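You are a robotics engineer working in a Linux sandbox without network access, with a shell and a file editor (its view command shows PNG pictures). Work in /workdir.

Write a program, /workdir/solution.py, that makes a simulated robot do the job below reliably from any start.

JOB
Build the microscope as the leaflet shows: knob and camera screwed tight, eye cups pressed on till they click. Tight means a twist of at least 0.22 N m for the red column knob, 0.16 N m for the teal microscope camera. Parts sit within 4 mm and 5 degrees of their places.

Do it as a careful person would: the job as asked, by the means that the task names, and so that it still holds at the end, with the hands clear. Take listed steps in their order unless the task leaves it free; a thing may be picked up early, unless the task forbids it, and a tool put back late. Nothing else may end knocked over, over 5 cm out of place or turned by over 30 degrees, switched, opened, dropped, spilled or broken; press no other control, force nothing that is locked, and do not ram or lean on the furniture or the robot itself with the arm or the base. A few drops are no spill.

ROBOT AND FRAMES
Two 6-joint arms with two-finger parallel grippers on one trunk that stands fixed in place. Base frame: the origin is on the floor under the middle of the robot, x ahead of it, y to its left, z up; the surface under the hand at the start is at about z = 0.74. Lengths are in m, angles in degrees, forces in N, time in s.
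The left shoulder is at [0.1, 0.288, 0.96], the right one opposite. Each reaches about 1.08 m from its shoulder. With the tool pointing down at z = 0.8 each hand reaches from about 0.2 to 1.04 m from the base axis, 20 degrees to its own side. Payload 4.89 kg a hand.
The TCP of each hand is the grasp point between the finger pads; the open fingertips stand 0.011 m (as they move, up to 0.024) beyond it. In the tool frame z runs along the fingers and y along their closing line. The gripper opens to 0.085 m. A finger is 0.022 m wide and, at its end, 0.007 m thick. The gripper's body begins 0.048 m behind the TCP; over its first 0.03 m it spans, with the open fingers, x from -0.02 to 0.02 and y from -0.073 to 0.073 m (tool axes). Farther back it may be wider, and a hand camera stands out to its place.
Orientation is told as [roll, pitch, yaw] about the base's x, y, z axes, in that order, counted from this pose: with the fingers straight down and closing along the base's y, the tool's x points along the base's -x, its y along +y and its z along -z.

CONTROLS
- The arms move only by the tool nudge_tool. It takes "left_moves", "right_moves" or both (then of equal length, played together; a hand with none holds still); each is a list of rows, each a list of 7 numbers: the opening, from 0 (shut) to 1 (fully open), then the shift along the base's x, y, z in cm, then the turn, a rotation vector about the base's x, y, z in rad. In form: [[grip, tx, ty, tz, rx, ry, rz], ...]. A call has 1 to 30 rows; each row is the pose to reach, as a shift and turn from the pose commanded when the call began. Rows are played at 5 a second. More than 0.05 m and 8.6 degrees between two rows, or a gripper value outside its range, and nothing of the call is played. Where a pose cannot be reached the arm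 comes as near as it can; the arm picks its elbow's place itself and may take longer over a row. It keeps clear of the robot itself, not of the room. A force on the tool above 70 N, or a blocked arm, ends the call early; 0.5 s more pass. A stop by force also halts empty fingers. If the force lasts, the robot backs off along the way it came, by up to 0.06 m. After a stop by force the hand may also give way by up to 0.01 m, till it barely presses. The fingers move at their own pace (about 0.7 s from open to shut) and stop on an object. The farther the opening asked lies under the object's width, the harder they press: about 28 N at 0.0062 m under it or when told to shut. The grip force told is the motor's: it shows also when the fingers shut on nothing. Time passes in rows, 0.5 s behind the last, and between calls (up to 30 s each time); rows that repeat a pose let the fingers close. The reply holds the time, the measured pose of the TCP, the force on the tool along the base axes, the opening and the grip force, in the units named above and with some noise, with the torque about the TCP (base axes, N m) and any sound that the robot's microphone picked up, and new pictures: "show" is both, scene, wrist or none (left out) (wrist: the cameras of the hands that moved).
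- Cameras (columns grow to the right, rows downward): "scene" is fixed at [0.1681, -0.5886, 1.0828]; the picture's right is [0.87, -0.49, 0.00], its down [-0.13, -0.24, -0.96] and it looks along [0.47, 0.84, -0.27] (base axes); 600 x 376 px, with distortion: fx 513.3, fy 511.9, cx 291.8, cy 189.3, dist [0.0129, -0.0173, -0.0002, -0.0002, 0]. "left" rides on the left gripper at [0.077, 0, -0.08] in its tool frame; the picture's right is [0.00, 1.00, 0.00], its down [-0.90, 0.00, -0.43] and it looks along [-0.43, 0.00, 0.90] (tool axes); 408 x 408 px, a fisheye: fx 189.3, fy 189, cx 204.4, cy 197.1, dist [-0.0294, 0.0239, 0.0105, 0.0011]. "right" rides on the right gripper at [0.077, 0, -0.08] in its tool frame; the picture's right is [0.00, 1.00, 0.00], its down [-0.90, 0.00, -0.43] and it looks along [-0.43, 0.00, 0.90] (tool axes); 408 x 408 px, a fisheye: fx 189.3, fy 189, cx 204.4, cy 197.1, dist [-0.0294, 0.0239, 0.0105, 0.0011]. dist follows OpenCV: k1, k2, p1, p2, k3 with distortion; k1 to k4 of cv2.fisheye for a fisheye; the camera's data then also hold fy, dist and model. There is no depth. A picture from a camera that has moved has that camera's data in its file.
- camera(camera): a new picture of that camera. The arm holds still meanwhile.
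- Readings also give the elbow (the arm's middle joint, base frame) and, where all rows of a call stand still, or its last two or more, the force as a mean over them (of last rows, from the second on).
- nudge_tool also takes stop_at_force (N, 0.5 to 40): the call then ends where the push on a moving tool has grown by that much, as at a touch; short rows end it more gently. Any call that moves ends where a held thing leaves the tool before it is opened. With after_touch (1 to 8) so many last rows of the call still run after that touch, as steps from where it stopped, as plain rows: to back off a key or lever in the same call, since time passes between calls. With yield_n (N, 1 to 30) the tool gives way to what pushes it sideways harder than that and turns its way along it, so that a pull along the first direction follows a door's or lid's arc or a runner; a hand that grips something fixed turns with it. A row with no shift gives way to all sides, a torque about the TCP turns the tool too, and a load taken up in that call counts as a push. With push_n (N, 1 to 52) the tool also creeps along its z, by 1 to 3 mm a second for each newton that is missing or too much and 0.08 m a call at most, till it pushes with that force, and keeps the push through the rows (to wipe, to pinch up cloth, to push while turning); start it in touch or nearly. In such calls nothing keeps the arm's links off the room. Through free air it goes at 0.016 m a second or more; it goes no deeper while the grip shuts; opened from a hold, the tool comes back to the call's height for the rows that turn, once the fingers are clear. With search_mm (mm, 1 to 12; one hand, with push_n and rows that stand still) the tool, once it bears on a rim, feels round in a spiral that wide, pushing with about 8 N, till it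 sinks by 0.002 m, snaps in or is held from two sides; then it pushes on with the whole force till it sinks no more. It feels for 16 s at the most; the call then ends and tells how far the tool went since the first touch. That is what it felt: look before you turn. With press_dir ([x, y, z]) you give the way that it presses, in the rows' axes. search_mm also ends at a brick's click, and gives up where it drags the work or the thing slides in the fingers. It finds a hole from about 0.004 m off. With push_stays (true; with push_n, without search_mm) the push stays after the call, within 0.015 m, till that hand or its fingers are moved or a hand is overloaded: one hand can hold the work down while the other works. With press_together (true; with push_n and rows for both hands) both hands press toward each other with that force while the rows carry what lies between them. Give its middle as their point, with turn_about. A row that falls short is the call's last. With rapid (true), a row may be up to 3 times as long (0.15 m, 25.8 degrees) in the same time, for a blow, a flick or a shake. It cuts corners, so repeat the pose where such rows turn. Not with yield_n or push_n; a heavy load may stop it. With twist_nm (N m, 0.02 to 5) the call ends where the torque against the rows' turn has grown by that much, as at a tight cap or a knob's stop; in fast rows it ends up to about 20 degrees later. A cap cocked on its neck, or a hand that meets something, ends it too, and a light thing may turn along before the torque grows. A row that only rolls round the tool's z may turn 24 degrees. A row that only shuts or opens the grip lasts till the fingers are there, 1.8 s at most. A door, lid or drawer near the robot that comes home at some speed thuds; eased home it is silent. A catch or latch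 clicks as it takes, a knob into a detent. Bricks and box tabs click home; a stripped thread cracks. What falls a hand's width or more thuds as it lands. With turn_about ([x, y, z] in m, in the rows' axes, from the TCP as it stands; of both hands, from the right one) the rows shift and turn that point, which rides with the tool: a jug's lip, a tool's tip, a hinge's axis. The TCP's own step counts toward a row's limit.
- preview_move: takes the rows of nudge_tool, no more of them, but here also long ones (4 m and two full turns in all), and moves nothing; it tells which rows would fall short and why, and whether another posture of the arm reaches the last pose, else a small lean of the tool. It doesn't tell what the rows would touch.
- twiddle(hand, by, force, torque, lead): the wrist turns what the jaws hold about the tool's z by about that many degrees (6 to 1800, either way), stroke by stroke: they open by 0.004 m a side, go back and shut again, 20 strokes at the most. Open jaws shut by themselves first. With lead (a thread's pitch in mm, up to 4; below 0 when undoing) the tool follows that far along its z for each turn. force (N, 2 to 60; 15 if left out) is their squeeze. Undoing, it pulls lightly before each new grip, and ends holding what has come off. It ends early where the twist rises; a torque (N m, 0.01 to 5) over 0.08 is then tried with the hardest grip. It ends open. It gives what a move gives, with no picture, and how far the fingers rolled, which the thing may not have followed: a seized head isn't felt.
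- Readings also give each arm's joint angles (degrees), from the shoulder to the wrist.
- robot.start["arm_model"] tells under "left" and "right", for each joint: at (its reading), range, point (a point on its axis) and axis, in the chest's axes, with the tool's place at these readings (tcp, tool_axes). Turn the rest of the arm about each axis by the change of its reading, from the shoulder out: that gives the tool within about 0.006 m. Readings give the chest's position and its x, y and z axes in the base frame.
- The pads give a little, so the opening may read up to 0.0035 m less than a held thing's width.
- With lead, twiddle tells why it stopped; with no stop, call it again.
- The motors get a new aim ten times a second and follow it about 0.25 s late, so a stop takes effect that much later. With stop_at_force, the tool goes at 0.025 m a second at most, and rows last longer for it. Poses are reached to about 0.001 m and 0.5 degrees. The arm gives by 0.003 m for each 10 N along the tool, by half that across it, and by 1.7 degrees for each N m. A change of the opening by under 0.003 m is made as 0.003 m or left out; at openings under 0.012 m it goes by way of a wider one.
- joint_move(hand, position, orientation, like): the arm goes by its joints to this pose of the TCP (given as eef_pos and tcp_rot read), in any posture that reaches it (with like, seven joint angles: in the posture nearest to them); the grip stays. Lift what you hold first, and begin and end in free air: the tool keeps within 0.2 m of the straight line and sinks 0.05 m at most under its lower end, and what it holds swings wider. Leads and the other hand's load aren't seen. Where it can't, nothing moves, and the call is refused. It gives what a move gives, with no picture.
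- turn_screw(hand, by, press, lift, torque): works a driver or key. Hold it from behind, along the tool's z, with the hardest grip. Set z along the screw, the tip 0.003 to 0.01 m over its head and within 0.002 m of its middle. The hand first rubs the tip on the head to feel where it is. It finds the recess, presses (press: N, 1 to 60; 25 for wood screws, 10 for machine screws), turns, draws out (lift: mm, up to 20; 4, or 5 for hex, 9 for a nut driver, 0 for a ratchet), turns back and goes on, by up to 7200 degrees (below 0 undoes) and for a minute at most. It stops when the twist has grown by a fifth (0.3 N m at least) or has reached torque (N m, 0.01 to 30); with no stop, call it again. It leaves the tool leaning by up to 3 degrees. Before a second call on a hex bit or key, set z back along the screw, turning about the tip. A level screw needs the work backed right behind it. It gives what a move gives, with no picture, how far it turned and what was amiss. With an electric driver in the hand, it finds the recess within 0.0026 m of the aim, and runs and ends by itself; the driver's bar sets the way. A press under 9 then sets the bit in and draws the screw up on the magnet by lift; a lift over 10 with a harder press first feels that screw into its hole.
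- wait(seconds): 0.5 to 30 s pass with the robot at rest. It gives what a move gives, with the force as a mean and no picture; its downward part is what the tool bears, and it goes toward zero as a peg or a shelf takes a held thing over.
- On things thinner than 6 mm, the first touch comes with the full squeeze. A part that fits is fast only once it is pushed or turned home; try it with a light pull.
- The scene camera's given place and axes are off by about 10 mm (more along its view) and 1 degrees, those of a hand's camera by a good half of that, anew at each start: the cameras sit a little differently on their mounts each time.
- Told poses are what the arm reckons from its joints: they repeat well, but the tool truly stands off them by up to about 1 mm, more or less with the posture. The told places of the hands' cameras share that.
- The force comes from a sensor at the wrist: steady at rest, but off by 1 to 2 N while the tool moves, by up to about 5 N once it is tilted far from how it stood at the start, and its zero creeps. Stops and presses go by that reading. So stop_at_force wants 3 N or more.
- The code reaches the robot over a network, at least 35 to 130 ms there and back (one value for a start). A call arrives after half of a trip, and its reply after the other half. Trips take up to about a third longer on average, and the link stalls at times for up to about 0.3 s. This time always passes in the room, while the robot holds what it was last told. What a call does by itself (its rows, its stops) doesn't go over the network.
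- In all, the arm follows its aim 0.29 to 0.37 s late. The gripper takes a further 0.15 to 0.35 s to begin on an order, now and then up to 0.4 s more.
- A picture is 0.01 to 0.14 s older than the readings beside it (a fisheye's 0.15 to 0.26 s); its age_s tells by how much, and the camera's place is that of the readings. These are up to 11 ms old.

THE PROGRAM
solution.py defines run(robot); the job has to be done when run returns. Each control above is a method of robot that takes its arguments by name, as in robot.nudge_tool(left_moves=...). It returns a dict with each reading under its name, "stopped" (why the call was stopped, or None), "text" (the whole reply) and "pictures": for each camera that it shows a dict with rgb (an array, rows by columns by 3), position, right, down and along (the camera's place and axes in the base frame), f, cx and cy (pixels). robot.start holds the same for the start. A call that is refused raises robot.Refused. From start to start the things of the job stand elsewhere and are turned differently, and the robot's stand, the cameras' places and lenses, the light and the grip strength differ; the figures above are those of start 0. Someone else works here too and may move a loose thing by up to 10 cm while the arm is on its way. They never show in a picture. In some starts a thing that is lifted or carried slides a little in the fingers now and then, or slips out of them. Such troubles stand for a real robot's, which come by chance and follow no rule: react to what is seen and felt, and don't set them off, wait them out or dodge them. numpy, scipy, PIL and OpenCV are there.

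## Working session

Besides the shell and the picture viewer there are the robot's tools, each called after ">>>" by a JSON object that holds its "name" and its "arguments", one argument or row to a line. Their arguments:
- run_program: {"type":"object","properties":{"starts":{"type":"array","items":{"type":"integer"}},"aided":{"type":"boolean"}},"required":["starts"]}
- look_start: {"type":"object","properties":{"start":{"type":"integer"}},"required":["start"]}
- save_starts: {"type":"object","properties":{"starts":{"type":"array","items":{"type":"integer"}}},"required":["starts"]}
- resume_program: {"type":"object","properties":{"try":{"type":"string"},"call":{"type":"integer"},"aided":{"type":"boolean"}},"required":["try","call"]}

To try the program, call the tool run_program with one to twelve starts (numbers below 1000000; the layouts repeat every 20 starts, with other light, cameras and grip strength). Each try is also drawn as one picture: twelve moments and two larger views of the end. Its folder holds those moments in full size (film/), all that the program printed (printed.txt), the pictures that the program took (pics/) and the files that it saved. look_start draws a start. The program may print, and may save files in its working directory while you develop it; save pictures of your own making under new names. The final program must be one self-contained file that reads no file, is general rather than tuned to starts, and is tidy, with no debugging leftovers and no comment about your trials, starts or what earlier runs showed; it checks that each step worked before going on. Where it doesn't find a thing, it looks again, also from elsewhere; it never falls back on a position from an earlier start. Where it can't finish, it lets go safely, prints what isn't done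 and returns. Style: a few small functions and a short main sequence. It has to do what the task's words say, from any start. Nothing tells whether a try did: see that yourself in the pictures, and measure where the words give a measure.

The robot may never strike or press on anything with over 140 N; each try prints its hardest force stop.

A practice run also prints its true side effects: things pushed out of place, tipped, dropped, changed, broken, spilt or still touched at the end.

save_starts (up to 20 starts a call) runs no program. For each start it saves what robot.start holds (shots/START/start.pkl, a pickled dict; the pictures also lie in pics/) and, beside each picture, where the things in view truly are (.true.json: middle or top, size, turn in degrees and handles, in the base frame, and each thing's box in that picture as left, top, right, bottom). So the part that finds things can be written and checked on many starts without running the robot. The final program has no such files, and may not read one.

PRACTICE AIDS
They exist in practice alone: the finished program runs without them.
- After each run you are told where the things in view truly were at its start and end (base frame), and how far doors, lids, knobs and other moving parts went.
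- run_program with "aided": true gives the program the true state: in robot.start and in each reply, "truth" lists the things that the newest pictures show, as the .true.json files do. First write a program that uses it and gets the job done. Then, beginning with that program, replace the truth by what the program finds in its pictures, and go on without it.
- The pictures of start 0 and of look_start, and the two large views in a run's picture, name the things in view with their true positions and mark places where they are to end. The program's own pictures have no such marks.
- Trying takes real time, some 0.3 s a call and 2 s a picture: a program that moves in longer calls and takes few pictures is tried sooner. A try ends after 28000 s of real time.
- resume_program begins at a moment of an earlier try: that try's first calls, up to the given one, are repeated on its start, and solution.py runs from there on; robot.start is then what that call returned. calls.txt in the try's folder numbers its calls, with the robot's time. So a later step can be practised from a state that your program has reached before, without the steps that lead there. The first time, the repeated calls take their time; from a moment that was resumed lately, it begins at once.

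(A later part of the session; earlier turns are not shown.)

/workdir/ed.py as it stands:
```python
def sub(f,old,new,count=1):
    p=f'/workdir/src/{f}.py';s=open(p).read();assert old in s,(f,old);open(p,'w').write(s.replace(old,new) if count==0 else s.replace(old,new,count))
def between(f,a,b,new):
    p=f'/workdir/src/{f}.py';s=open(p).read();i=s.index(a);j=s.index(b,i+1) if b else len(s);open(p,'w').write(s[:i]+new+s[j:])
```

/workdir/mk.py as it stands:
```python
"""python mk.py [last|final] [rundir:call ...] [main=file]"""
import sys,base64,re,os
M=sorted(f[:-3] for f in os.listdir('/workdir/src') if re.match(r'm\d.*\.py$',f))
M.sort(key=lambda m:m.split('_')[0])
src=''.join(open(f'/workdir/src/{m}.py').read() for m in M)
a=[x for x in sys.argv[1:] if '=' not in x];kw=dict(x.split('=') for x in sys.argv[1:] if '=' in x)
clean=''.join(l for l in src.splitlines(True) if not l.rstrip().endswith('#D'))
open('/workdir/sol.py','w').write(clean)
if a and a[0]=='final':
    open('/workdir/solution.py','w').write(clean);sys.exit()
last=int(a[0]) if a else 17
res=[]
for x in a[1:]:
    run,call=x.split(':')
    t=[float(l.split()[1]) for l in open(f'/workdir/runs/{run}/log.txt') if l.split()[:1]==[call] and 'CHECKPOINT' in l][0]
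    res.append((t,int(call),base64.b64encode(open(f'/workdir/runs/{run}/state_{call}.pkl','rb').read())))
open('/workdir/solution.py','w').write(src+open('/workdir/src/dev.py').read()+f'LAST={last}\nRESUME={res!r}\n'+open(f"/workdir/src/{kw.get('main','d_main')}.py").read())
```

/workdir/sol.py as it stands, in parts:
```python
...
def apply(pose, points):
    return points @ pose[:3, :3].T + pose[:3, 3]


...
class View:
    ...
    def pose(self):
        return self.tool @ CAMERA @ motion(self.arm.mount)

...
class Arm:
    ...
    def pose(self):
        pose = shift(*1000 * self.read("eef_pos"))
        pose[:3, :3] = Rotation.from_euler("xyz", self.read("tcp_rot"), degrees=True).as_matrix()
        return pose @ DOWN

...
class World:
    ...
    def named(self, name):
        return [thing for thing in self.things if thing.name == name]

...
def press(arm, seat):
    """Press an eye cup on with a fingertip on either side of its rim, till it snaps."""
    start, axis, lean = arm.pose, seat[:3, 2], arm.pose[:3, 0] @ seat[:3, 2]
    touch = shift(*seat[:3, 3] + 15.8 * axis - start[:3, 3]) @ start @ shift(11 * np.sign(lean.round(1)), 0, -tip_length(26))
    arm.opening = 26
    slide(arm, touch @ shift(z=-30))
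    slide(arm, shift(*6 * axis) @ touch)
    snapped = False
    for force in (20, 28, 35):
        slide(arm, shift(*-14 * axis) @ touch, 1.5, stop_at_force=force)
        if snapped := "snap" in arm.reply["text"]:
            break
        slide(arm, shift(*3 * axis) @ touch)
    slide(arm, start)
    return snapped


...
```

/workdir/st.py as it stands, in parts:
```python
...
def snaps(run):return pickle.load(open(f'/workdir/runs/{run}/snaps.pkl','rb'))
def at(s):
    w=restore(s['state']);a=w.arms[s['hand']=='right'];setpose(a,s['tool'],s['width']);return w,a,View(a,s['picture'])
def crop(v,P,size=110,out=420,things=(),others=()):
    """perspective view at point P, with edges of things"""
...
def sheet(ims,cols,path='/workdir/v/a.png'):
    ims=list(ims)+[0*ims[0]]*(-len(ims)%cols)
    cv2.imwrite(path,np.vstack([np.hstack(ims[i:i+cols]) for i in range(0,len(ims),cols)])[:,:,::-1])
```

View /workdir/v/a.png

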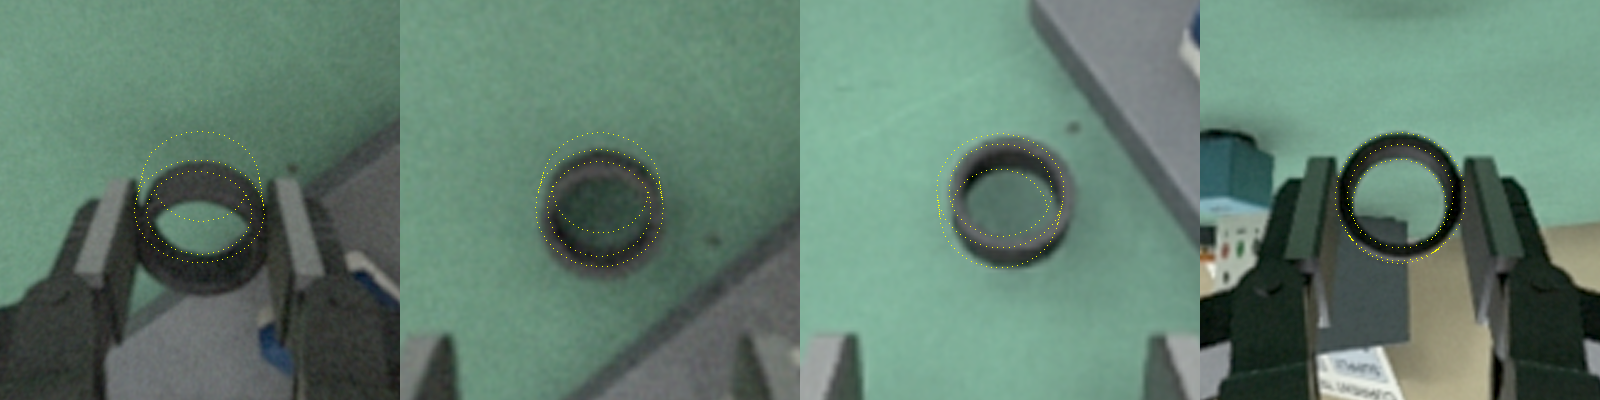

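```bash
cd /workdir; export OMP_NUM_THREADS=1; python - <<'E'
from ed import *
sub('m6_task','for force in (20, 28, 35):','for force in 20, 28:')
E
python mk.py 17 main=d_inject; cat chk.sh
```

```text
#!/bin/bash
for d in runs/$1*; do echo "== $d"; grep -E "TROUBLE|HEARD|NO SNAP|STOPPED|MISSING|Traceback|DEFEAT|FERRY" $d/log.txt | cut -c1-${2:-170}; echo -n "   twists: "; awk '/CHECKPOINT ==== (knob|camera)/{printf " %s:",$5} /tighten/{printf " %s(h%s)",$4,$5} /stroke/{printf "s"} /press/{printf " p%s",$4} /socket/{printf " sock %s %s",$4,$10} END{print ""}' $d/log.txt; done
```

>>> {"name": "run_program", "arguments": {
  "starts": [303,312,318,301,305,316]
}}

```text
start 303: the program ran to its end; ended at 1776 s after 657 calls; force stops 0; side effects: ms zoom was dropped, not set down; ms camera was dropped, not set down; ms eyepiece0 was dropped, not set down; ms pad was dropped, not set down; picture: runs/027_start303/film.png
truly, at the start (base frame, m): microscope base middle [0.647, 0.294, 0.84], turned -85.0 degrees; white heat pad middle [0.609, 0.113, 0.744], turned 4.0 degrees; blue board holder middle [0.464, 0.22, 0.746], turned 96.0 degrees; beige jaw middle [0.577, 0.507, 0.752], turned 107.0 degrees; beige jaw middle [0.504, 0.573, 0.752], turned -154.0 degrees; long spacer middle [0.479, 0.066, 0.76], turned 12.0 degrees; ring light middle [0.669, 0.614, 0.754], turned -69.0 degrees; focus arm middle [0.73, 0.473, 0.765], turned -85.0 degrees; short spacer middle [0.565, -0.07, 0.751], turned -142.0 degrees; zoom body middle [0.471, 0.421, 0.782], turned 14.0 degrees; binocular head middle [0.881, -0.058, 0.77], turned -179.0 degrees; eyepiece middle [0.757, 0.125, 0.764], turned -158.0 degrees; eyepiece middle [0.759, -0.021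, 0.764], turned -67.0 degrees; camera adapter middle [0.797, 0.037, 0.761], turned 131.0 degrees; red column knob middle [0.537, -0.143, 0.748], turned -97.0 degrees; rubber eye cup middle [0.461, -0.068, 0.747], turned 86.0 degrees
truly, at the end (base frame, m): microscope base middle [0.647, 0.294, 0.84], turned -85.0 degrees; white heat pad middle [0.612, 0.29, 0.762], turned -85.0 degrees; blue board holder middle [0.613, 0.291, 0.772], turned 95.0 degrees; beige jaw middle [0.615, 0.263, 0.778], turned 95.0 degrees; beige jaw middle [0.611, 0.319, 0.778], turned 95.0 degrees; long spacer middle [0.722, 0.3, 0.808], turned 5.0 degrees; ring light middle [0.659, 0.294, 0.842], turned -85.0 degrees; focus arm middle [0.662, 0.295, 0.881], turned -85.0 degrees; short spacer middle [0.722, 0.299, 0.917], turned -85.0 degrees; zoom body middle [0.613, 0.291, 0.883], turned -86.0 degrees; binocular head middle [0.606, 0.291, 0.945], turned -86.0 degrees; eyepiece middle [0.574, 0.319, 0.972], turned 7.0 degrees; eyepiece middle [0.579, 0.258, 0.972], turned -50.0 degrees; camera adapter middle [0.631, 0.293, 0.969], turned -157.0 degrees; red column knob middle [0.722, 0.3, 0.936], turned -111.0 degrees; rubber eye cup middle [0.561, 0.318, 0.993], turned 132.0 degrees
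heat pad: dropped
jaw: dropped
focus arm: dropped
zoom body: dropped
eyepiece: dropped
eyepiece: the eyepiece slipped out of the hand
eye cup: dropped
adapter: dropped
camera: dropped
camera: the camera slipped out of the hand
calls 657 cpu 350 MB 422

start 312: the program ran to its end; ended at 362 s after 110 calls; force stops 0; side effects: none; picture: runs/027_start312/film.png
truly, at the start (base frame, m): microscope base middle [0.794, -0.388, 0.84], turned 45.0 degrees; white heat pad middle [0.686, -0.568, 0.744], turned 41.0 degrees; blue board holder middle [0.754, -0.159, 0.746], turned -169.0 degrees; beige jaw middle [0.816, -0.062, 0.752], turned -131.0 degrees; beige jaw middle [0.901, -0.013, 0.752], turned 137.0 degrees; long spacer middle [0.496, -0.526, 0.76], turned 153.0 degrees; ring light middle [1.037, -0.193, 0.754], turned 78.0 degrees; focus arm middle [0.887, -0.252, 0.765], turned -135.0 degrees; short spacer middle [0.397, -0.475, 0.751], turned 43.0 degrees; zoom body middle [0.608, -0.53, 0.782], turned -141.0 degrees; binocular head middle [0.647, -0.735, 0.77], turned 166.0 degrees; eyepiece middle [0.67, -0.219, 0.764], turned 82.0 degrees; eyepiece middle [0.579, -0.369, 0.764], turned 15.0 degrees; camera adapter middle [0.504, -0.439, 0.761], turned -122.0 degrees; red column knob middle [0.618, -0.257, 0.748], turned 97.0 degrees; rubber eye cup middle [0.457, -0.592, 0.747], turned 0.0 degrees
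truly, at the end (base frame, m): microscope base middle [0.794, -0.388, 0.84], turned 45.0 degrees; white heat pad middle [0.819, -0.413, 0.762], turned 45.0 degrees; blue board holder middle [0.888, -0.295, 0.795], turned 4.0 degrees; beige jaw middle [0.816, -0.062, 0.752], turned -131.0 degrees; beige jaw middle [0.901, -0.013, 0.752], turned 137.0 degrees; long spacer middle [0.496, -0.526, 0.76], turned 153.0 degrees; ring light middle [1.037, -0.193, 0.754], turned 78.0 degrees; focus arm middle [0.887, -0.252, 0.765], turned -135.0 degrees; short spacer middle [0.397, -0.475, 0.751], turned 43.0 degrees; zoom body middle [0.608, -0.53, 0.782], turned -141.0 degrees; binocular head middle [0.647, -0.735, 0.77], turned 166.0 degrees; eyepiece middle [0.67, -0.219, 0.764], turned 82.0 degrees; eyepiece middle [0.579, -0.369, 0.764], turned 15.0 degrees; camera adapter middle [0.504, -0.439, 0.761], turned -122.0 degrees; red column knob middle [0.618, -0.257, 0.748], turned 97.0 degrees; rubber eye cup middle [0.457, -0.592, 0.747], turned 0.0 degrees
board holder: dropped
call last):
  File "solution.py", line 1706, in dev_run
    body(_R, world)
    ~~~~^^^^^^^^^^^
  File "solution.py", line 1738, in body
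    build(world, step)
    ~~~~~^^^^^^^^^^^^^
  File "solution.py", line 1605, in build
    tidy(world, step, host_of(world, step).pose @ step.seat)
    ~~~~^^^^^^^^^^^^^^^^^^^^^^^^^^^^^^^^^^^^^^^^^^^^^^^^^^^^
  File "solution.py", line 1596, in tidy
    raise Defeat(f"the {thing.name} is not to be found")
<run_path>.Defeat: the board holder is not to be found

calls 110 cpu 237 MB 920

start 318: the program ran to its end; ended at 1685 s after 672 calls; force stops 0; side effects: ms camera was dropped, not set down; ms eyepiece1 was dropped, not set down; ms zoom was dropped, not set down; ms arm was dropped, not set down; ms pad was dropped, not set down; picture: runs/027_start318/film.png
truly, at the start (base frame, m): microscope base middle [0.484, 0.399, 0.84], turned -92.0 degrees; white heat pad middle [0.712, 0.206, 0.744], turned -92.0 degrees; blue board holder middle [0.445, 0.679, 0.746], turned -147.0 degrees; beige jaw middle [0.706, 0.469, 0.752], turned -94.0 degrees; beige jaw middle [0.424, 0.56, 0.752], turned -116.0 degrees; long spacer middle [0.477, 0.265, 0.76], turned 158.0 degrees; ring light middle [0.76, 0.743, 0.754], turned 57.0 degrees; focus arm middle [0.659, 0.596, 0.765], turned 80.0 degrees; short spacer middle [0.413, 0.066, 0.751], turned 169.0 degrees; zoom body middle [0.586, 0.213, 0.782], turned -18.0 degrees; binocular head middle [0.667, 0.076, 0.77], turned -88.0 degrees; eyepiece middle [0.698, 0.404, 0.764], turned 146.0 degrees; eyepiece middle [0.71, 0.304, 0.764], turned 9.0 degrees; camera adapter middle [0.835, 0.095, 0.761], turned -72.0 degrees; red column knob middle [0.544, 0.069, 0.748], turned -16.0 degrees; rubber eye cup middle [0.779, 0.035, 0.747], turned 57.0 degrees
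truly, at the end (base frame, m): microscope base middle [0.484, 0.399, 0.84], turned -92.0 degrees; white heat pad middle [0.45, 0.401, 0.762], turned 88.0 degrees; blue board holder middle [0.45, 0.4, 0.772], turned -92.0 degrees; beige jaw middle [0.451, 0.428, 0.778], turned -92.0 degrees; beige jaw middle [0.449, 0.373, 0.778], turned -92.0 degrees; long spacer middle [0.559, 0.397, 0.808], turned 178.0 degrees; ring light middle [0.496, 0.399, 0.841], turned -92.0 degrees; focus arm middle [0.499, 0.399, 0.88], turned -92.0 degrees; short spacer middle [0.559, 0.397, 0.917], turned -92.0 degrees; zoom body middle [0.45, 0.401, 0.882], turned 88.0 degrees; binocular head middle [0.443, 0.401, 0.944], turned -92.0 degrees; eyepiece middle [0.411, 0.371, 0.97], turned 152.0 degrees; eyepiece middle [0.414, 0.433, 0.97], turned 112.0 degrees; camera adapter middle [0.467, 0.4, 0.968], turned 140.0 degrees; red column knob middle [0.559, 0.397, 0.936], turned -61.0 degrees; rubber eye cup middle [0.401, 0.433, 0.992], turned 91.0 degrees
heat pad: dropped
long spacer: dropped
focus arm: dropped
short spacer: dropped
knob: dropped
zoom body: dropped
eyepiece: dropped
eye cup: dropped
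adapter: dropped
camera: dropped
calls 672 cpu 191 MB 402

start 301: the program ran to its end; ended at 2513 s after 954 calls; force stops 0; side effects: none; picture: runs/027_start301/film.png
truly, at the start (base frame, m): microscope base middle [0.653, 0.303, 0.84], turned -85.0 degrees; white heat pad middle [0.76, 0.15, 0.744], turned -164.0 degrees; blue board holder middle [0.502, 0.549, 0.746], turned -159.0 degrees; beige jaw middle [0.469, 0.654, 0.752], turned -5.0 degrees; beige jaw middle [0.497, 0.394, 0.752], turned -90.0 degrees; long spacer middle [0.482, 0.331, 0.76], turned 155.0 degrees; ring light middle [0.652, 0.626, 0.754], turned 7.0 degrees; focus arm middle [0.695, 0.48, 0.765], turned -88.0 degrees; short spacer middle [0.49, -0.063, 0.751], turned 22.0 degrees; zoom body middle [0.629, 0.132, 0.782], turned -117.0 degrees; binocular head middle [0.704, 0.006, 0.77], turned -33.0 degrees; eyepiece middle [0.781, -0.113, 0.764], turned -41.0 degrees; eyepiece middle [0.669, -0.129, 0.764], turned -107.0 degrees; camera adapter middle [0.54, 0.164, 0.761], turned 47.0 degrees; red column knob middle [0.543, 0.061, 0.748], turned -75.0 degrees; rubber eye cup middle [0.589, -0.123, 0.747], turned -129.0 degrees
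truly, at the end (base frame, m): microscope base middle [0.653, 0.303, 0.84], turned -85.0 degrees; white heat pad middle [0.618, 0.3, 0.762], turned 95.0 degrees; blue board holder middle [0.618, 0.3, 0.772], turned 95.0 degrees; beige jaw middle [0.616, 0.328, 0.778], turned -85.0 degrees; beige jaw middle [0.621, 0.275, 0.783], turned -85.0 degrees; long spacer middle [0.728, 0.309, 0.808], turned 95.0 degrees; ring light middle [0.665, 0.304, 0.842], turned -85.0 degrees; focus arm middle [0.668, 0.304, 0.881], turned -85.0 degrees; short spacer middle [0.728, 0.309, 0.917], turned 95.0 degrees; zoom body middle [0.619, 0.3, 0.883], turned 95.0 degrees; binocular head middle [0.613, 0.3, 0.945], turned -85.0 degrees; eyepiece middle [0.585, 0.267, 0.972], turned -4.0 degrees; eyepiece middle [0.58, 0.328, 0.972], turned 175.0 degrees; camera adapter middle [0.637, 0.302, 0.969], turned -116.0 degrees; red column knob middle [0.728, 0.309, 0.936], turned -115.0 degrees; rubber eye cup middle [0.567, 0.327, 0.994], turned -96.0 degrees
jaw: dropped
jaw: the hand did not get hold of the jaw
jaw: dropped
focus arm: dropped
short spacer: the hand did not get hold of the short spacer
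knob: dropped
head: the head slipped out of the hand
eyepiece: dropped
eyepiece: dropped
eye cup: dropped
eye cup: the eye cup did not click
eye cup: the eye cup did not click
eye cup: the eye cup did not click
eye cup: the eye cup did not click
eye cup: the eye cup did not click
eye cup: the eye cup did not click
adapter: dropped
adapter: the adapter slipped out of the hand
calls 954 cpu 552 MB 382

start 305: the program ran to its end; ended at 3166 s after 929 calls; force stops 0; side effects: ms eyepiece0 on the floor; ms eyepiece1 on the floor; picture: runs/027_start305/film.png
truly, at the start (base frame, m): microscope base middle [0.563, 0.285, 0.84], turned -93.0 degrees; white heat pad middle [0.745, 0.279, 0.744], turned -74.0 degrees; blue board holder middle [0.489, 0.468, 0.746], turned -94.0 degrees; beige jaw middle [0.428, 0.556, 0.752], turned -91.0 degrees; beige jaw middle [0.503, 0.657, 0.752], turned -64.0 degrees; long spacer middle [0.399, 0.465, 0.76], turned -14.0 degrees; ring light middle [0.645, 0.621, 0.754], turned 121.0 degrees; focus arm middle [0.667, 0.476, 0.765], turned -97.0 degrees; short spacer middle [0.506, -0.021, 0.751], turned 78.0 degrees; zoom body middle [0.552, 0.132, 0.782], turned -79.0 degrees; binocular head middle [0.835, -0.02, 0.77], turned -51.0 degrees; eyepiece middle [0.459, 0.114, 0.764], turned -91.0 degrees; eyepiece middle [0.679, 0.155, 0.764], turned -92.0 degrees; camera adapter middle [0.744, 0.379, 0.761], turned -168.0 degrees; red column knob middle [0.4, 0.071, 0.748], turned -12.0 degrees; rubber eye cup middle [0.466, 0.054, 0.747], turned -163.0 degrees
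truly, at the end (base frame, m): microscope base middle [0.563, 0.285, 0.84], turned -93.0 degrees; white heat pad middle [0.529, 0.286, 0.762], turned 87.0 degrees; blue board holder middle [0.528, 0.286, 0.772], turned -93.0 degrees; beige jaw middle [0.527, 0.259, 0.778], turned -93.0 degrees; beige jaw middle [0.53, 0.314, 0.778], turned -93.0 degrees; long spacer middle [0.638, 0.281, 0.808], turned -92.0 degrees; ring light middle [0.575, 0.285, 0.842], turned -93.0 degrees; focus arm middle [0.579, 0.284, 0.881], turned -93.0 degrees; short spacer middle [0.639, 0.281, 0.917], turned 87.0 degrees; zoom body middle [0.529, 0.286, 0.883], turned -92.0 degrees; binocular head middle [0.522, 0.286, 0.945], turned -91.0 degrees; eyepiece middle [0.317, 0.254, 0.015], turned 176.0 degrees; eyepiece middle [0.026, 0.489, 0.015], turned 22.0 degrees; camera adapter middle [0.744, 0.379, 0.761], turned -168.0 degrees; red column knob middle [0.638, 0.281, 0.936], turned -32.0 degrees; rubber eye cup middle [0.466, 0.054, 0.747], turned -163.0 degrees
board holder: dropped
jaw: dropped
jaw: dropped
long spacer: dropped
focus arm: dropped
short spacer: dropped
knob: dropped
knob: something is not as it was
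zoom body: dropped
head: dropped
eyepiece: something is not as it was
ent call last):
  File "solution.py", line 1706, in dev_run
    body(_R, world)
    ~~~~^^^^^^^^^^^
  File "solution.py", line 1738, in body
    build(world, step)
    ~~~~~^^^^^^^^^^^^^
  File "solution.py", line 1605, in build
    tidy(world, step, host_of(world, step).pose @ step.seat)
    ~~~~^^^^^^^^^^^^^^^^^^^^^^^^^^^^^^^^^^^^^^^^^^^^^^^^^^^^
  File "solution.py", line 1596, in tidy
    raise Defeat(f"the {thing.name} is not to be found")
<run_path>.Defeat: the eyepiece is not to be found

calls 929 cpu 2070 MB 1135

start 316: the program ran to its end; ended at 1087 s after 349 calls; force stops 0; side effects: none; picture: runs/027_start316/film.png
truly, at the start (base frame, m): microscope base middle [0.757, 0.297, 0.84], turned -95.0 degrees; white heat pad middle [0.922, 0.1, 0.744], turned -93.0 degrees; blue board holder middle [0.647, 0.473, 0.746], turned -22.0 degrees; beige jaw middle [0.741, 0.666, 0.752], turned -54.0 degrees; beige jaw middle [0.615, 0.613, 0.752], turned -92.0 degrees; long spacer middle [0.936, 0.286, 0.76], turned -95.0 degrees; ring light middle [0.778, 0.592, 0.754], turned -87.0 degrees; focus arm middle [0.83, 0.46, 0.765], turned -101.0 degrees; short spacer middle [0.799, -0.07, 0.751], turned -21.0 degrees; zoom body middle [0.761, 0.133, 0.782], turned 124.0 degrees; binocular head middle [0.913, -0.064, 0.77], turned -155.0 degrees; eyepiece middle [0.858, 0.081, 0.764], turned 32.0 degrees; eyepiece middle [0.63, 0.055, 0.764], turned -20.0 degrees; camera adapter middle [0.643, 0.148, 0.761], turned 72.0 degrees; red column knob middle [0.58, 0.112, 0.748], turned 161.0 degrees; rubber eye cup middle [0.556, -0.023, 0.747], turned -126.0 degrees
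truly, at the end (base frame, m): microscope base middle [0.757, 0.297, 0.84], turned -95.0 degrees; white heat pad middle [0.722, 0.3, 0.762], turned 85.0 degrees; blue board holder middle [0.723, 0.3, 0.772], turned 85.0 degrees; beige jaw middle [0.687, 0.56, 0.748], turned 129.0 degrees; beige jaw middle [0.721, 0.271, 0.778], turned -95.0 degrees; long spacer middle [0.936, 0.286, 0.76], turned -95.0 degrees; ring light middle [0.733, 0.568, 0.754], turned -80.0 degrees; focus arm middle [0.83, 0.46, 0.765], turned -101.0 degrees; short spacer middle [0.799, -0.07, 0.751], turned -21.0 degrees; zoom body middle [0.92, 0.558, 0.782], turned -180.0 degrees; binocular head middle [0.913, -0.064, 0.77], turned -155.0 degrees; eyepiece middle [0.858, 0.081, 0.764], turned 32.0 degrees; eyepiece middle [0.63, 0.055, 0.764], turned -20.0 degrees; camera adapter middle [0.643, 0.148, 0.761], turned 72.0 degrees; red column knob middle [0.58, 0.112, 0.748], turned 161.0 degrees; rubber eye cup middle [0.556, -0.023, 0.747], turned -126.0 degrees
heat pad: dropped
heat pad: the heat pad slipped out of the hand
jaw: dropped
jaw: the hand did not get hold of the jaw
jaw: the hand did not get hold of the jaw
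jaw: the hand did not get hold of the jaw
jaw: the hand did not get hold of the jaw
jaw: the hand did not get hold of the jaw
jaw: the hand did not get hold of the jaw
jaw: the hand did not get hold of the jaw
jaw: the hand did not get hold of the jaw
jaw: the hand did not get hold of the jaw
jaw: the hand did not get hold of the jaw
jaw: the hand did not get hold of the jaw
jaw: the hand did not get hold of the jaw
jaw: the hand did not get hold of the jaw
Traceback (most recent call last):
  File "solution.py", line 1706, in dev_run
    body(_R, world)
    ~~~~^^^^^^^^^^^
  File "solution.py", line 1738, in body
    build(world, step)
    ~~~~~^^^^^^^^^^^^^
  File "solution.py", line 1616, in build
    raise Defeat(f"the {step.part} could not be fitted")
<run_path>.Defeat: the jaw could not be fitted

calls 349 cpu 329 MB 327
```

```bash
cd /workdir; awk '/==== jaw/{f=1} /==== long spacer/{f=0} f' runs/027_start301/log.txt | cut -c1-220
```

```text
  63  169.3 CHECKPOINT ==== jaw
  63  169.3 plan 0.01 left jaw [0.00 0.00 38.45 0.00 0.00 90.00] 16  0.00 0.24
  65  175.0 rival 91.96 91.98 [0.00 -0.00 0.00 -0.00 -0.00 -179.99]
  65  175.0 before grasp 0.68 [0.31 0.12 0.00 0.00 0.00 -0.16]
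  68  182.0 gripped None 16.00 [27.80] [0.00 -0.20 0.40 0.02 0.00 0.02] [-0.03 0.94 -0.05 -0.30 0.00 0.04]
  71  187.8 DROPPED jaw 12 9 rel base [29.15 -35.63 54.80] slant 0.32
  71  187.8 TROUBLE dropped
  71  187.8 CHECKPOINT ==== jaw
  80  207.3 on seat 4 0.52 [0.87 0.07 1.51 0.07 1.70 -0.06]
  80  207.3 plan 0.00 left jaw [0.00 0.00 38.45 0.00 0.00 90.00] 16  1.46 0.24
  82  212.7 before grasp 0.38 [-0.52 0.23 0.00 -0.00 -0.00 0.36]
  84  217.9 gripped stopped in row 5 (left hand): the force on the tool changed by as much as was asked; the commanded pose now lies on the row's line, as far along as the tool got 28.50 [1.40] [-0.40 0.90 -0.10 0.05 0.0
  86  221.0 TROUBLE the hand did not get hold of the jaw
  86  221.0 CHECKPOINT ==== jaw
  95  240.4 on seat 4 0.55 [1.13 -0.28 1.88 0.15 1.47 0.28]
  95  240.4 plan 1.12 left jaw [0.00 0.00 37.14 0.00 0.00 0.00] 40  1.24 0.24
  97  243.6 before grasp 0.48 [0.15 -1.35 0.00 0.00 0.00 -0.15]
 100  251.1 gripped None 40.00 [27.70] [0.30 -0.20 -0.20 -0.02 0.04 0.03] [-0.54 0.08 -0.19 0.05 -0.11 0.11]
 101  252.9 lower -3 at [2.50 -0.15 1.78 0.15 1.47 -0.06] [0.30 0.00 0.80 -0.02 0.02 0.02] stopped in row 6 (left hand): 
 104  256.4 on seat 1 0.60 [0.02 0.03 6.61 -0.27 0.05 0.07]
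 113  278.0 on seat 5 0.56 [1.06 -0.16 1.65 -0.18 1.47 0.08]
 113  278.0 released 0.44 [0.03 -0.18 0.00 -0.00 -0.00 0.04]
 113  278.0 CHECKPOINT ==== jaw
 113  278.0 plan 1.08 left jaw [-0.00 -3.20 39.98 7.85 -7.85 89.75] 16  0.00 0.24
 115  285.9 rival 96.55 96.58 [-0.00 -0.01 0.00 0.00 0.00 179.92]
 115  285.9 before grasp 0.72 [-0.25 -0.01 0.00 0.00 0.00 0.43]
 118  292.8 gripped None 16.00 [27.50] [0.00 0.00 0.20 0.01 0.03 0.01] [-0.21 -0.09 -0.32 -0.08 0.20 -0.01]
 121  298.7 SOUND heard: thud
 121  298.7 HEARD heard: thud [14.74 381.65 161.39 -9.53 1.84 11.99]
 121  298.7 DROPPED jaw 10 15 rel base [-132.40 -44.54 119.08] slant 0.40
 121  298.7 TROUBLE dropped
 121  298.7 CHECKPOINT ==== jaw
 130  318.1 again jaw 0.54 [0.58 0.46 0.23 0.18] [597.55 431.53 740.00] 0.00 [-0.17 0.08 0.00 -0.55 -0.29 -178.73]
 130  318.1 plan 0.01 left jaw [0.00 0.00 38.45 0.00 0.00 90.00] 16  0.00 0.24
 132  325.1 rival 88.44 106.14 [-4.71 -2.52 0.00 -0.00 -0.00 179.97]
 132  325.1 before grasp 0.79 [0.01 0.41 0.00 0.00 0.00 0.15]
 135  331.8 gripped None 16.00 [27.80] [0.20 0.20 0.50 -0.09 -0.01 0.01] [-0.04 -0.66 0.05 0.08 0.49 0.28]
 138  336.2 hold 0.70 100.00 [-0.55 0.93] loose 0.70 99.50 [-0.22 0.72 -0.83 -0.00 0.68 0.26] 16.00 
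 138  336.2 stack 0.61 [0.22 0.03 -0.00 0.00 -0.00 0.13]
 138  336.2 host 0.82 [0.19 0.03 -0.00 0.00 -0.00 0.18]
 141  343.9 lower -3 at [-0.01 0.79 0.23 0.24 0.33 -0.17] [-1.60 0.50 6.80 -0.05 0.04 0.00] 
 144  347.8 on seat 1 0.67 [0.25 -0.14 6.25 0.26 1.17 -0.06]
 153  367.4 on seat 5 0.78 [0.39 0.06 0.07 -0.37 0.33 -0.48]
 153  367.4 released 0.67 [0.33 0.16 0.02 0.01 0.02 -0.27]
```

```bash
cd /workdir; awk '/==== eye cup/{f=1} /==== adapter/{f=0} f' runs/027_start301/log.txt | grep -v "rival\|stack\|host\|CHECKP" | cut -c1-200
```

```text
 490 1264.8 plan 0.04 left eye cup [0.00 0.00 27.36 0.00 0.00 0.00] 33.80  0.00 30.55
 492 1269.6 before grasp 0.79 [-0.00 0.26 0.00 0.00 0.00 0.00]
 495 1276.5 gripped None 32.00 [1.80] [0.30 -0.40 1.30 -0.01 0.09 0.02] [-0.47 0.04 -0.24 0.00 0.00 -0.30]
 498 1282.2 SOUND heard: thud
 498 1282.2 HEARD heard: thud [-10.16 324.54 288.38 -12.03 2.19 -2.88]
 498 1282.2 DROPPED eye cup 8 12 rel base [76.79 -151.31 266.12] slant 12.12
 498 1282.2 TROUBLE dropped
 507 1302.6 again eye cup 0.45 [0.47 0.19] [467.60 175.29 740.00] 0.00 [-41.04 -38.57 0.00 -1.46 12.06 13.06]
 507 1302.6 plan 0.04 left eye cup [0.00 0.00 27.36 0.00 0.00 0.00] 33.80  0.00 30.55
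 509 1308.8 before grasp 0.82 [-0.18 0.32 0.00 -0.00 -0.00 0.00]
 512 1316.1 STOPPED stopped in row 2 (left hand): the held thing left the tool; the commanded pose is now the measured one 32.30
 513 1317.2 gripped None 32.30 [1.00] [0.50 0.00 0.50 -0.03 0.07 0.01] [0.11 0.12 -0.34 -0.10 0.03 0.41]
 516 1322.4 hold 0.72 98.57 [-0.67 0.43] loose 0.63 88.01 [0.09 0.46 -0.92 0.00 -0.29 -0.01] 32.30 
 519 1328.8 lower -1 at [0.27 0.20 -1.20 0.10 -0.03 0.00] [0.70 -0.20 2.50 0.03 0.16 0.02] 
 524 1338.7 press 20 [0.86 -0.08 -1.92] [0.40 -1.10 4.30 0.05 0.23 0.03]
 526 1343.0 press 28 [1.16 -0.56 -2.71] [-14.60 -2.90 22.20 -0.01 0.27 0.03]
 528 1345.4 STOPPED stopped in row 3 (left hand): the held thing left the tool; the commanded pose is now the measured one 25.90
 529 1346.9 NO SNAP
 533 1357.1 TROUBLE the eye cup did not click
 534 1360.7 SOUND heard: thud
 534 1360.7 HEARD heard: thud [-14.56 355.96 90.15 0.20 -0.10 -1.14]
 535 1360.7 hold 0.03 4.09 [-0.50 0.16] loose 0.08 12.10 [2.11 0.11 -3.36 -0.00 -6.92 -0.00] 32.00 SLID
 537 1365.2 lowered [-0.35 0.19 0.39 -0.01 -0.02 0.19] [0.80 0.20 1.10 -0.10 0.06 0.02]
 540 1368.8 set down 0.00 True [0.14 0.36 0.00 0.00 0.00 -0.00]
 549 1388.8 again eye cup 0.45 [0.42 0.18] [476.64 68.86 740.00] 0.00 [9.08 -107.12 -14.80 -178.46 23.48 0.00]
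 549 1388.8 plan 0.06 left eye cup [0.00 0.00 27.36 0.00 0.00 0.00] 33.80  0.00 30.55
 551 1394.7 before grasp 0.79 [0.74 -0.25 0.00 -0.00 -0.00 0.00]
 554 1402.2 STOPPED stopped in row 2 (left hand): the held thing left the tool; the commanded pose is now the measured one 32.00
 555 1403.3 gripped None 32.00 [0.90] [0.50 -0.40 0.30 0.03 0.02 0.01] [-0.02 0.30 -0.34 -0.14 -0.04 0.20]
 558 1408.7 hold 0.62 83.27 [-0.23 0.52] loose 0.59 79.30 [-0.36 0.70 0.17 -0.00 1.17 0.00] 32.00 
 561 1415.2 lower -1 at [0.01 -0.18 0.52 -0.15 -0.47 0.09] [0.60 -0.60 5.90 0.10 0.23 0.05] 
 566 1425.4 press 20 [0.64 0.07 -2.17] [-1.50 -0.70 5.00 0.09 0.24 0.10]
 568 1429.8 press 28 [1.84 -0.40 -3.00] [-15.00 -3.10 22.40 0.04 0.35 0.05]
 570 1432.2 STOPPED stopped in row 3 (left hand): the held thing left the tool; the commanded pose is now the measured one 26.20
 571 1433.7 NO SNAP
 575 1443.8 TROUBLE the eye cup did not click
 577 1447.2 hold 0.61 100.61 [-2.22 -0.42] loose 0.42 71.41 [3.85 -0.75 7.98 0.00 -18.07 0.03] 33.30 
 579 1451.8 lowered [0.14 0.02 0.29 -0.17 0.10 0.20] [0.80 -0.50 0.40 0.04 0.10 0.01]
 582 1455.4 set down 0.76 False [0.00 -0.17 0.00 0.00 -0.00 0.01]
 582 1455.4 plan 0.05 left eye cup [0.00 0.00 27.36 0.00 0.00 0.00] 33.80  0.00 30.55
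 584 1487.9 before grasp 0.79 [0.39 0.13 0.00 0.00 0.00 0.00]
 587 1495.1 gripped None 32.30 [1.20] [0.20 -0.10 1.40 -0.01 0.01 0.00] [-0.81 0.21 -0.64 0.04 -0.14 0.00]
 590 1502.3 hold 0.26 34.93 [-0.06 0.37] loose 0.36 49.77 [-3.08 -0.15 -0.56 -0.00 10.12 0.02] 31.70 SLID
 593 1509.3 lower -1 at [-0.42 0.45 -0.96 -0.19 -0.33 0.04] [0.90 -1.50 1.10 0.11 0.17 0.12] 
 598 1519.6 press 20 [0.12 0.44 -14.59] [1.10 -1.30 1.60 0.04 0.26 0.08]
 600 1524.1 press 28 [-0.49 0.11 -13.99] [0.80 -1.30 1.30 0.07 0.17 0.10]
 602 1527.1 NO SNAP
 606 1537.3 TROUBLE the eye cup did not click
 608 1542.2 hold 0.04 5.36 [0.91 0.05] loose 0.05 8.32 [2.39 0.03 1.25 0.00 -7.83 0.00] 31.70 SLID
 610 1545.9 lowered [0.47 -0.41 8.75 -0.03 0.34 -0.13] [0.50 -0.50 0.60 0.05 0.06 0.03]
 613 1549.5 set down 0.83 False [0.23 0.79 0.00 0.00 0.00 0.00]
 613 1549.5 plan 113.57 left eye cup [-11.16 -0.00 -14.16 169.14 -0.00 -61.56] 33.80 FERRY 180.00 90.00
 615 1583.0 before grasp 0.69 [0.86 -0.39 0.00 0.00 -0.00 0.00]
 618 1590.3 STOPPED stopped in row 2 (left hand): the held thing left the tool; the commanded pose is now the measured one 33.30
 619 1591.5 gripped None 33.30 [0.10] [1.10 -1.00 1.80 0.15 0.26 0.00] [0.77 0.31 0.16 0.12 0.05 0.07]
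 622 1598.1 hold 0.11 14.84 [-0.00 0.04] loose 0.19 26.35 [-2.15 -0.03 -0.28 -0.00 6.03 -0.00] 32.60 SLID
 624 1601.8 lowered [-0.28 0.46 9.10 0.05 0.14 -0.04] [0.10 -0.20 0.60 -0.01 -0.02 0.02]
 627 1605.3 set down 0.18 True [-0.20 -0.36 0.00 -0.00 0.00 -1.30]
 636 1626.3 again eye cup 0.45 [0.46 0.17] [477.62 67.57 740.00] 0.00 [2.69 -6.94 -16.87 99.98 -42.75 -99.98]
 636 1626.3 plan 0.05 left eye cup [0.00 0.00 27.36 0.00 0.00 0.00] 33.80  0.00 30.55
 638 1660.6 before grasp 0.81 [0.09 0.21 0.00 0.00 -0.00 0.00]
 641 1667.9 STOPPED stopped in row 2 (left hand): the held thing left the tool; the commanded pose is now the measured one 31.70
 642 1669.1 gripped None 32.60 [1.80] [0.10 0.20 2.60 -0.03 0.00 0.02] [-0.19 0.27 -0.04 0.14 0.04 0.11]
 645 1674.7 hold 0.71 97.11 [-0.72 0.26] loose 0.62 90.54 [0.01 0.15 -1.14 0.00 -0.02 -0.00] 32.60 
 648 1681.2 lower -1 at [0.44 0.37 -0.51 0.17 -0.35 -0.15] [0.20 -0.90 3.20 0.05 0.13 0.04] 
 653 1691.2 press 20 [0.98 -0.21 -2.36] [-0.70 -0.60 3.80 0.14 0.14 0.11]
 655 1695.5 press 28 [0.79 -0.73 -3.18] [-15.00 -2.80 22.30 0.10 0.20 0.10]
 657 1697.9 STOPPED stopped in row 3 (left hand): the held thing left the tool; the commanded pose is now the measured one 25.60
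 658 1699.5 NO SNAP
 662 1709.5 TROUBLE the eye cup did not click
 664 1713.1 hold 0.66 105.60 [-2.17 -0.12] loose 0.38 63.67 [4.04 -0.29 7.83 -0.00 -18.90 0.02] 32.60 
 667 1718.2 has load Match(share=np.float32(0.53554094), count=np.float32(81.93777))
 669 1720.0 lowered [0.18 0.19 -3.99 0.09 -0.05 0.00] [1.20 -0.70 1.00 0.06 0.15 0.05]
 672 1723.5 set down 0.80 False [-0.17 0.46 0.00 0.00 -0.00 0.01]
 672 1723.5 plan 113.57 left eye cup [-11.16 -0.00 -14.16 169.14 -0.00 -61.56] 33.80 FERRY 180.00 90.00
 674 1756.8 before grasp 0.70 [0.88 -0.54 0.00 0.00 -0.00 0.00]
 677 1763.6 gripped None 32.00 [1.30] [0.80 -1.10 1.40 0.12 0.16 0.04] [0.26 0.38 -0.64 -0.05 -0.09 -0.19]
 680 1770.1 hold 0.31 43.42 [-0.60 0.45] loose 0.49 68.53 [1.08 0.50 0.27 -0.00 -2.85 -0.00] 32.00 SLID
 682 1774.8 lowered [0.19 -0.15 -0.32 -0.05 -0.30 0.12] [0.40 -0.50 -0.20 0.06 0.02 0.03]
 685 1778.3 set down 0.61 False [-0.47 -0.33 0.00 0.00 0.00 1.60]
 685 1778.3 plan 5.03 left eye cup [13.30 0.00 27.44 0.00 50.00 0.00] 33.80  90.00 30.55
 687 1813.0 before grasp 0.84 [-0.85 1.11 0.00 -0.00 -0.00 -1.28]
 690 1819.8 gripped None 30.40 [1.40] [0.50 -0.30 1.20 0.06 0.11 -0.01] [0.10 0.34 -0.23 0.12 0.02 -0.11]
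 693 1826.9 hold 0.47 75.01 [-0.02 -0.40] loose 0.60 96.16 [-2.85 0.29 2.17 0.01 1.62 -0.01] 32.30 
 696 1833.3 lower -1 at [0.17 0.11 0.11 -0.19 -0.21 0.03] [0.20 -1.00 3.40 -0.01 0.12 0.08] 
 701 1842.9 SOUND heard: snap
 701 1842.9 press 20 [0.96 0.06 -2.48] [-1.10 0.70 4.50 -0.03 0.07 0.09]
 703 1844.7 on seat 1 0.67 [0.76 -0.03 -2.04 0.40 1.04 0.00]
 703 1844.7 released 0.54 [1.13 -0.11 -0.06 0.02 0.06 -0.00]
 703 1844.7 plan 115.27 left eye cup [-13.30 -0.00 -12.64 163.14 -0.00 -76.07] 33.80 FERRY 180.00 90.00
 705 1879.6 before grasp 0.77 [1.61 -0.60 0.00 0.00 0.00 0.00]
 708 1886.7 gripped None 32.00 [0.20] [1.40 -0.70 1.30 0.08 0.23 0.00] [0.02 -0.85 -0.06 0.10 0.17 0.20]
 711 1893.3 hold 0.66 91.00 [-0.90 0.87] loose 0.72 104.00 [-1.07 0.58 -0.59 0.01 1.19 0.01] 32.00 
 713 1898.5 lowered [0.34 0.13 -6.06 0.11 0.04 0.13] [-0.20 0.60 0.30 0.02 0.01 0.08]
 716 1902.0 set down 0.75 False [0.30 0.28 0.00 -0.00 0.00 -0.09]
 716 1902.0 plan 4.54 left eye cup [11.16 0.00 28.96 0.00 40.00 0.00] 33.80  90.00 29.96
 718 1908.6 before grasp 0.82 [-0.07 0.30 0.00 -0.00 -0.00 -0.16]
 721 1915.2 gripped None 32.00 [1.70] [0.00 -0.70 1.50 0.14 0.12 0.05] [0.17 0.62 0.53 0.05 -0.05 0.03]
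 724 1922.2 hold 0.36 51.06 [1.47 -0.08] loose 0.49 73.74 [-6.08 0.22 5.95 0.01 6.10 -0.01] 31.70 SLID
 727 1928.5 lower -1 at [-0.56 -0.04 -0.87 0.02 -0.04 -0.01] [0.70 -0.60 0.50 0.07 0.09 0.05] 
 728 1930.0 SOUND heard: thud
 728 1930.0 HEARD heard: thud [4.16 407.74 310.97 3.92 0.31 2.83]
 732 1938.7 press 20 [0.29 -0.02 -13.97] [0.40 0.30 0.30 -0.06 0.06 0.06]
 734 1943.2 press 28 [-0.37 0.24 -14.17] [0.30 0.30 0.30 -0.09 0.03 0.05]
 736 1946.4 NO SNAP
 740 1956.4 TROUBLE the eye cup did not click
 742 1961.9 hold 0.30 48.86 [-0.94 0.42] loose 0.34 54.63 [1.59 0.61 -0.04 0.01 -4.91 -0.01] 31.70 
 744 1966.5 lowered [0.31 0.19 0.21 0.04 -0.04 0.08] [0.60 -1.80 1.40 0.24 0.17 0.11]
 747 1970.0 set down 0.15 True [-0.15 1.69 0.00 0.00 0.00 1.83]
 756 1990.9 again eye cup 0.44 [0.04 0.03 0.12 0.04] [392.71 24.29 767.85] 116.60 [-102.09 56.63 10.98 80.74 -7.80 18.08]
 765 2019.7 again eye cup 0.44 [0.21 0.08 0.07 0.06 0.05 0.04 0.18 0.07] [591.64 -191.05 756.89] 82.33 [96.84 -158.71 0.02 82.91 -40.69 38.96]
 775 2065.5 again eye cup 0.44 [0.22 0.07 0.07 0.07 0.04 0.04 0.20 0.09] [594.18 -195.89 756.69] 90.75 [99.38 -163.55 -0.18 86.26 -31.74 35.12]
 785 2105.1 again eye cup 0.44 [0.45 0.25] [510.17 314.88 740.00] 0.00 [15.38 347.22 -16.87 -101.88 40.56 -101.88]
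 785 2105.1 plan 1.00 left eye cup [-3.01 0.00 28.91 0.00 -10.00 0.00] 33.80  0.00 29.96
 787 2116.1 before grasp 0.75 [0.65 0.18 0.00 0.00 0.00 0.00]
 790 2123.0 gripped None 32.00 [0.90] [-0.20 0.10 1.20 -0.03 0.04 0.04] [0.41 -0.14 0.01 0.00 -0.20 -0.20]
 793 2128.5 hold 0.52 70.85 [-0.12 -0.06] loose 0.45 63.46 [-0.18 -0.57 0.66 0.00 1.37 0.00] 32.00 
 796 2134.7 lower -1 at [-0.59 -0.06 -0.03 -0.08 -0.04 -0.20] [0.90 -1.00 1.90 0.03 0.15 0.08] 
 801 2145.2 press 20 [1.35 0.57 -2.01] [-1.20 0.20 3.90 -0.03 0.22 0.00]
 803 2149.7 press 28 [0.66 0.03 -2.07] [-3.50 -1.40 3.30 0.10 0.15 0.09]
 805 2152.6 NO SNAP
 809 2162.7 TROUBLE the eye cup did not click
 811 2165.9 hold 0.38 61.21 [-0.55 0.36] loose 0.39 64.80 [-0.16 0.22 -0.68 0.00 0.13 0.02] 33.60 
 813 2170.6 lowered [-0.18 0.57 0.03 -0.10 -0.20 -0.12] [0.60 0.40 0.30 -0.04 0.10 0.02]
 816 2174.1 set down 0.68 False [0.73 0.66 0.00 -0.00 0.00 0.00]
 816 2174.1 plan 115.33 left eye cup [-13.30 -0.00 -12.64 163.14 -0.00 -76.07] 33.80 FERRY 180.00 90.00
 818 2207.8 before grasp 0.67 [0.44 0.39 0.00 -0.00 0.00 0.00]
 821 2215.2 STOPPED stopped in row 2 (left hand): the held thing left the tool; the commanded pose is now the measured one 32.00
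 822 2216.3 gripped None 32.30 [1.10] [1.00 -0.90 1.00 0.00 0.18 0.13] [0.68 -0.14 -0.36 -0.17 -0.10 -0.02]
 825 2222.6 hold 0.78 110.40 [-0.41 0.71] loose 0.73 110.51 [-1.02 0.64 -0.43 0.02 1.64 0.01] 32.30 
 827 2227.3 lowered [-0.18 0.54 -1.14 0.20 0.32 -0.06] [0.00 0.60 1.30 -0.02 0.03 0.05]
 830 2230.8 set down 0.63 False [3.10 -1.75 0.00 0.00 0.00 1.45]
 830 2230.8 plan 3.34 left eye cup [8.68 0.00 29.73 0.00 30.00 0.00] 33.80  90.00 29.96
 832 2238.6 before grasp 0.65 [-0.78 -1.33 0.00 -0.00 0.00 -2.89]
 835 2245.2 gripped None 31.70 [1.80] [0.40 -1.70 2.10 -0.05 0.17 0.17] [0.31 -0.34 -0.55 0.18 0.03 0.12]
 838 2252.2 hold 0.29 49.59 [-0.00 0.37] loose 0.60 94.15 [-2.81 1.01 3.20 -0.02 4.90 0.03] 32.60 SLID
 841 2258.5 lower -1 at [0.20 -0.29 -0.47 0.10 0.17 0.04] [-0.30 1.00 2.40 -0.09 0.12 0.02] 
 846 2268.2 SOUND heard: snap
 846 2268.2 press 20 [1.20 -0.31 -1.69] [-2.40 0.40 4.00 -0.13 0.13 -0.02]
 848 2270.2 on seat 1 0.66 [-0.11 -0.03 3.19 0.24 0.06 0.00]
 848 2270.2 released 0.63 [-0.27 0.10 -0.00 -0.01 -0.02 -0.00]
```

```bash
cd /workdir; export OMP_NUM_THREADS=1; python - <<'E'
from st import *
ims=[]
for s in snaps('027_start301'):
    if 80<=s['n']<=150:
        w,a,v=at(s)
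        h=w.named('board holder')[0]
        J=[t for t in w.named('jaw') if norm(t.pose[:3,3]-h.pose[:3,3])<60]
        print(s['n'],s['tag'])
        if s['tag'] in('pre','post','hover') and norm(v.pose[:3,3]-h.pose[:3,3])<260: ims.append(crop(v,apply(h.pose,np.array([0,0,17.])),130,500,[]))
sheet(ims,3)
E
```

```text
82 pre
97 pre
104 post
115 pre
130 again
130 again
130 again
130 again
132 pre
138 hover
144 post
```

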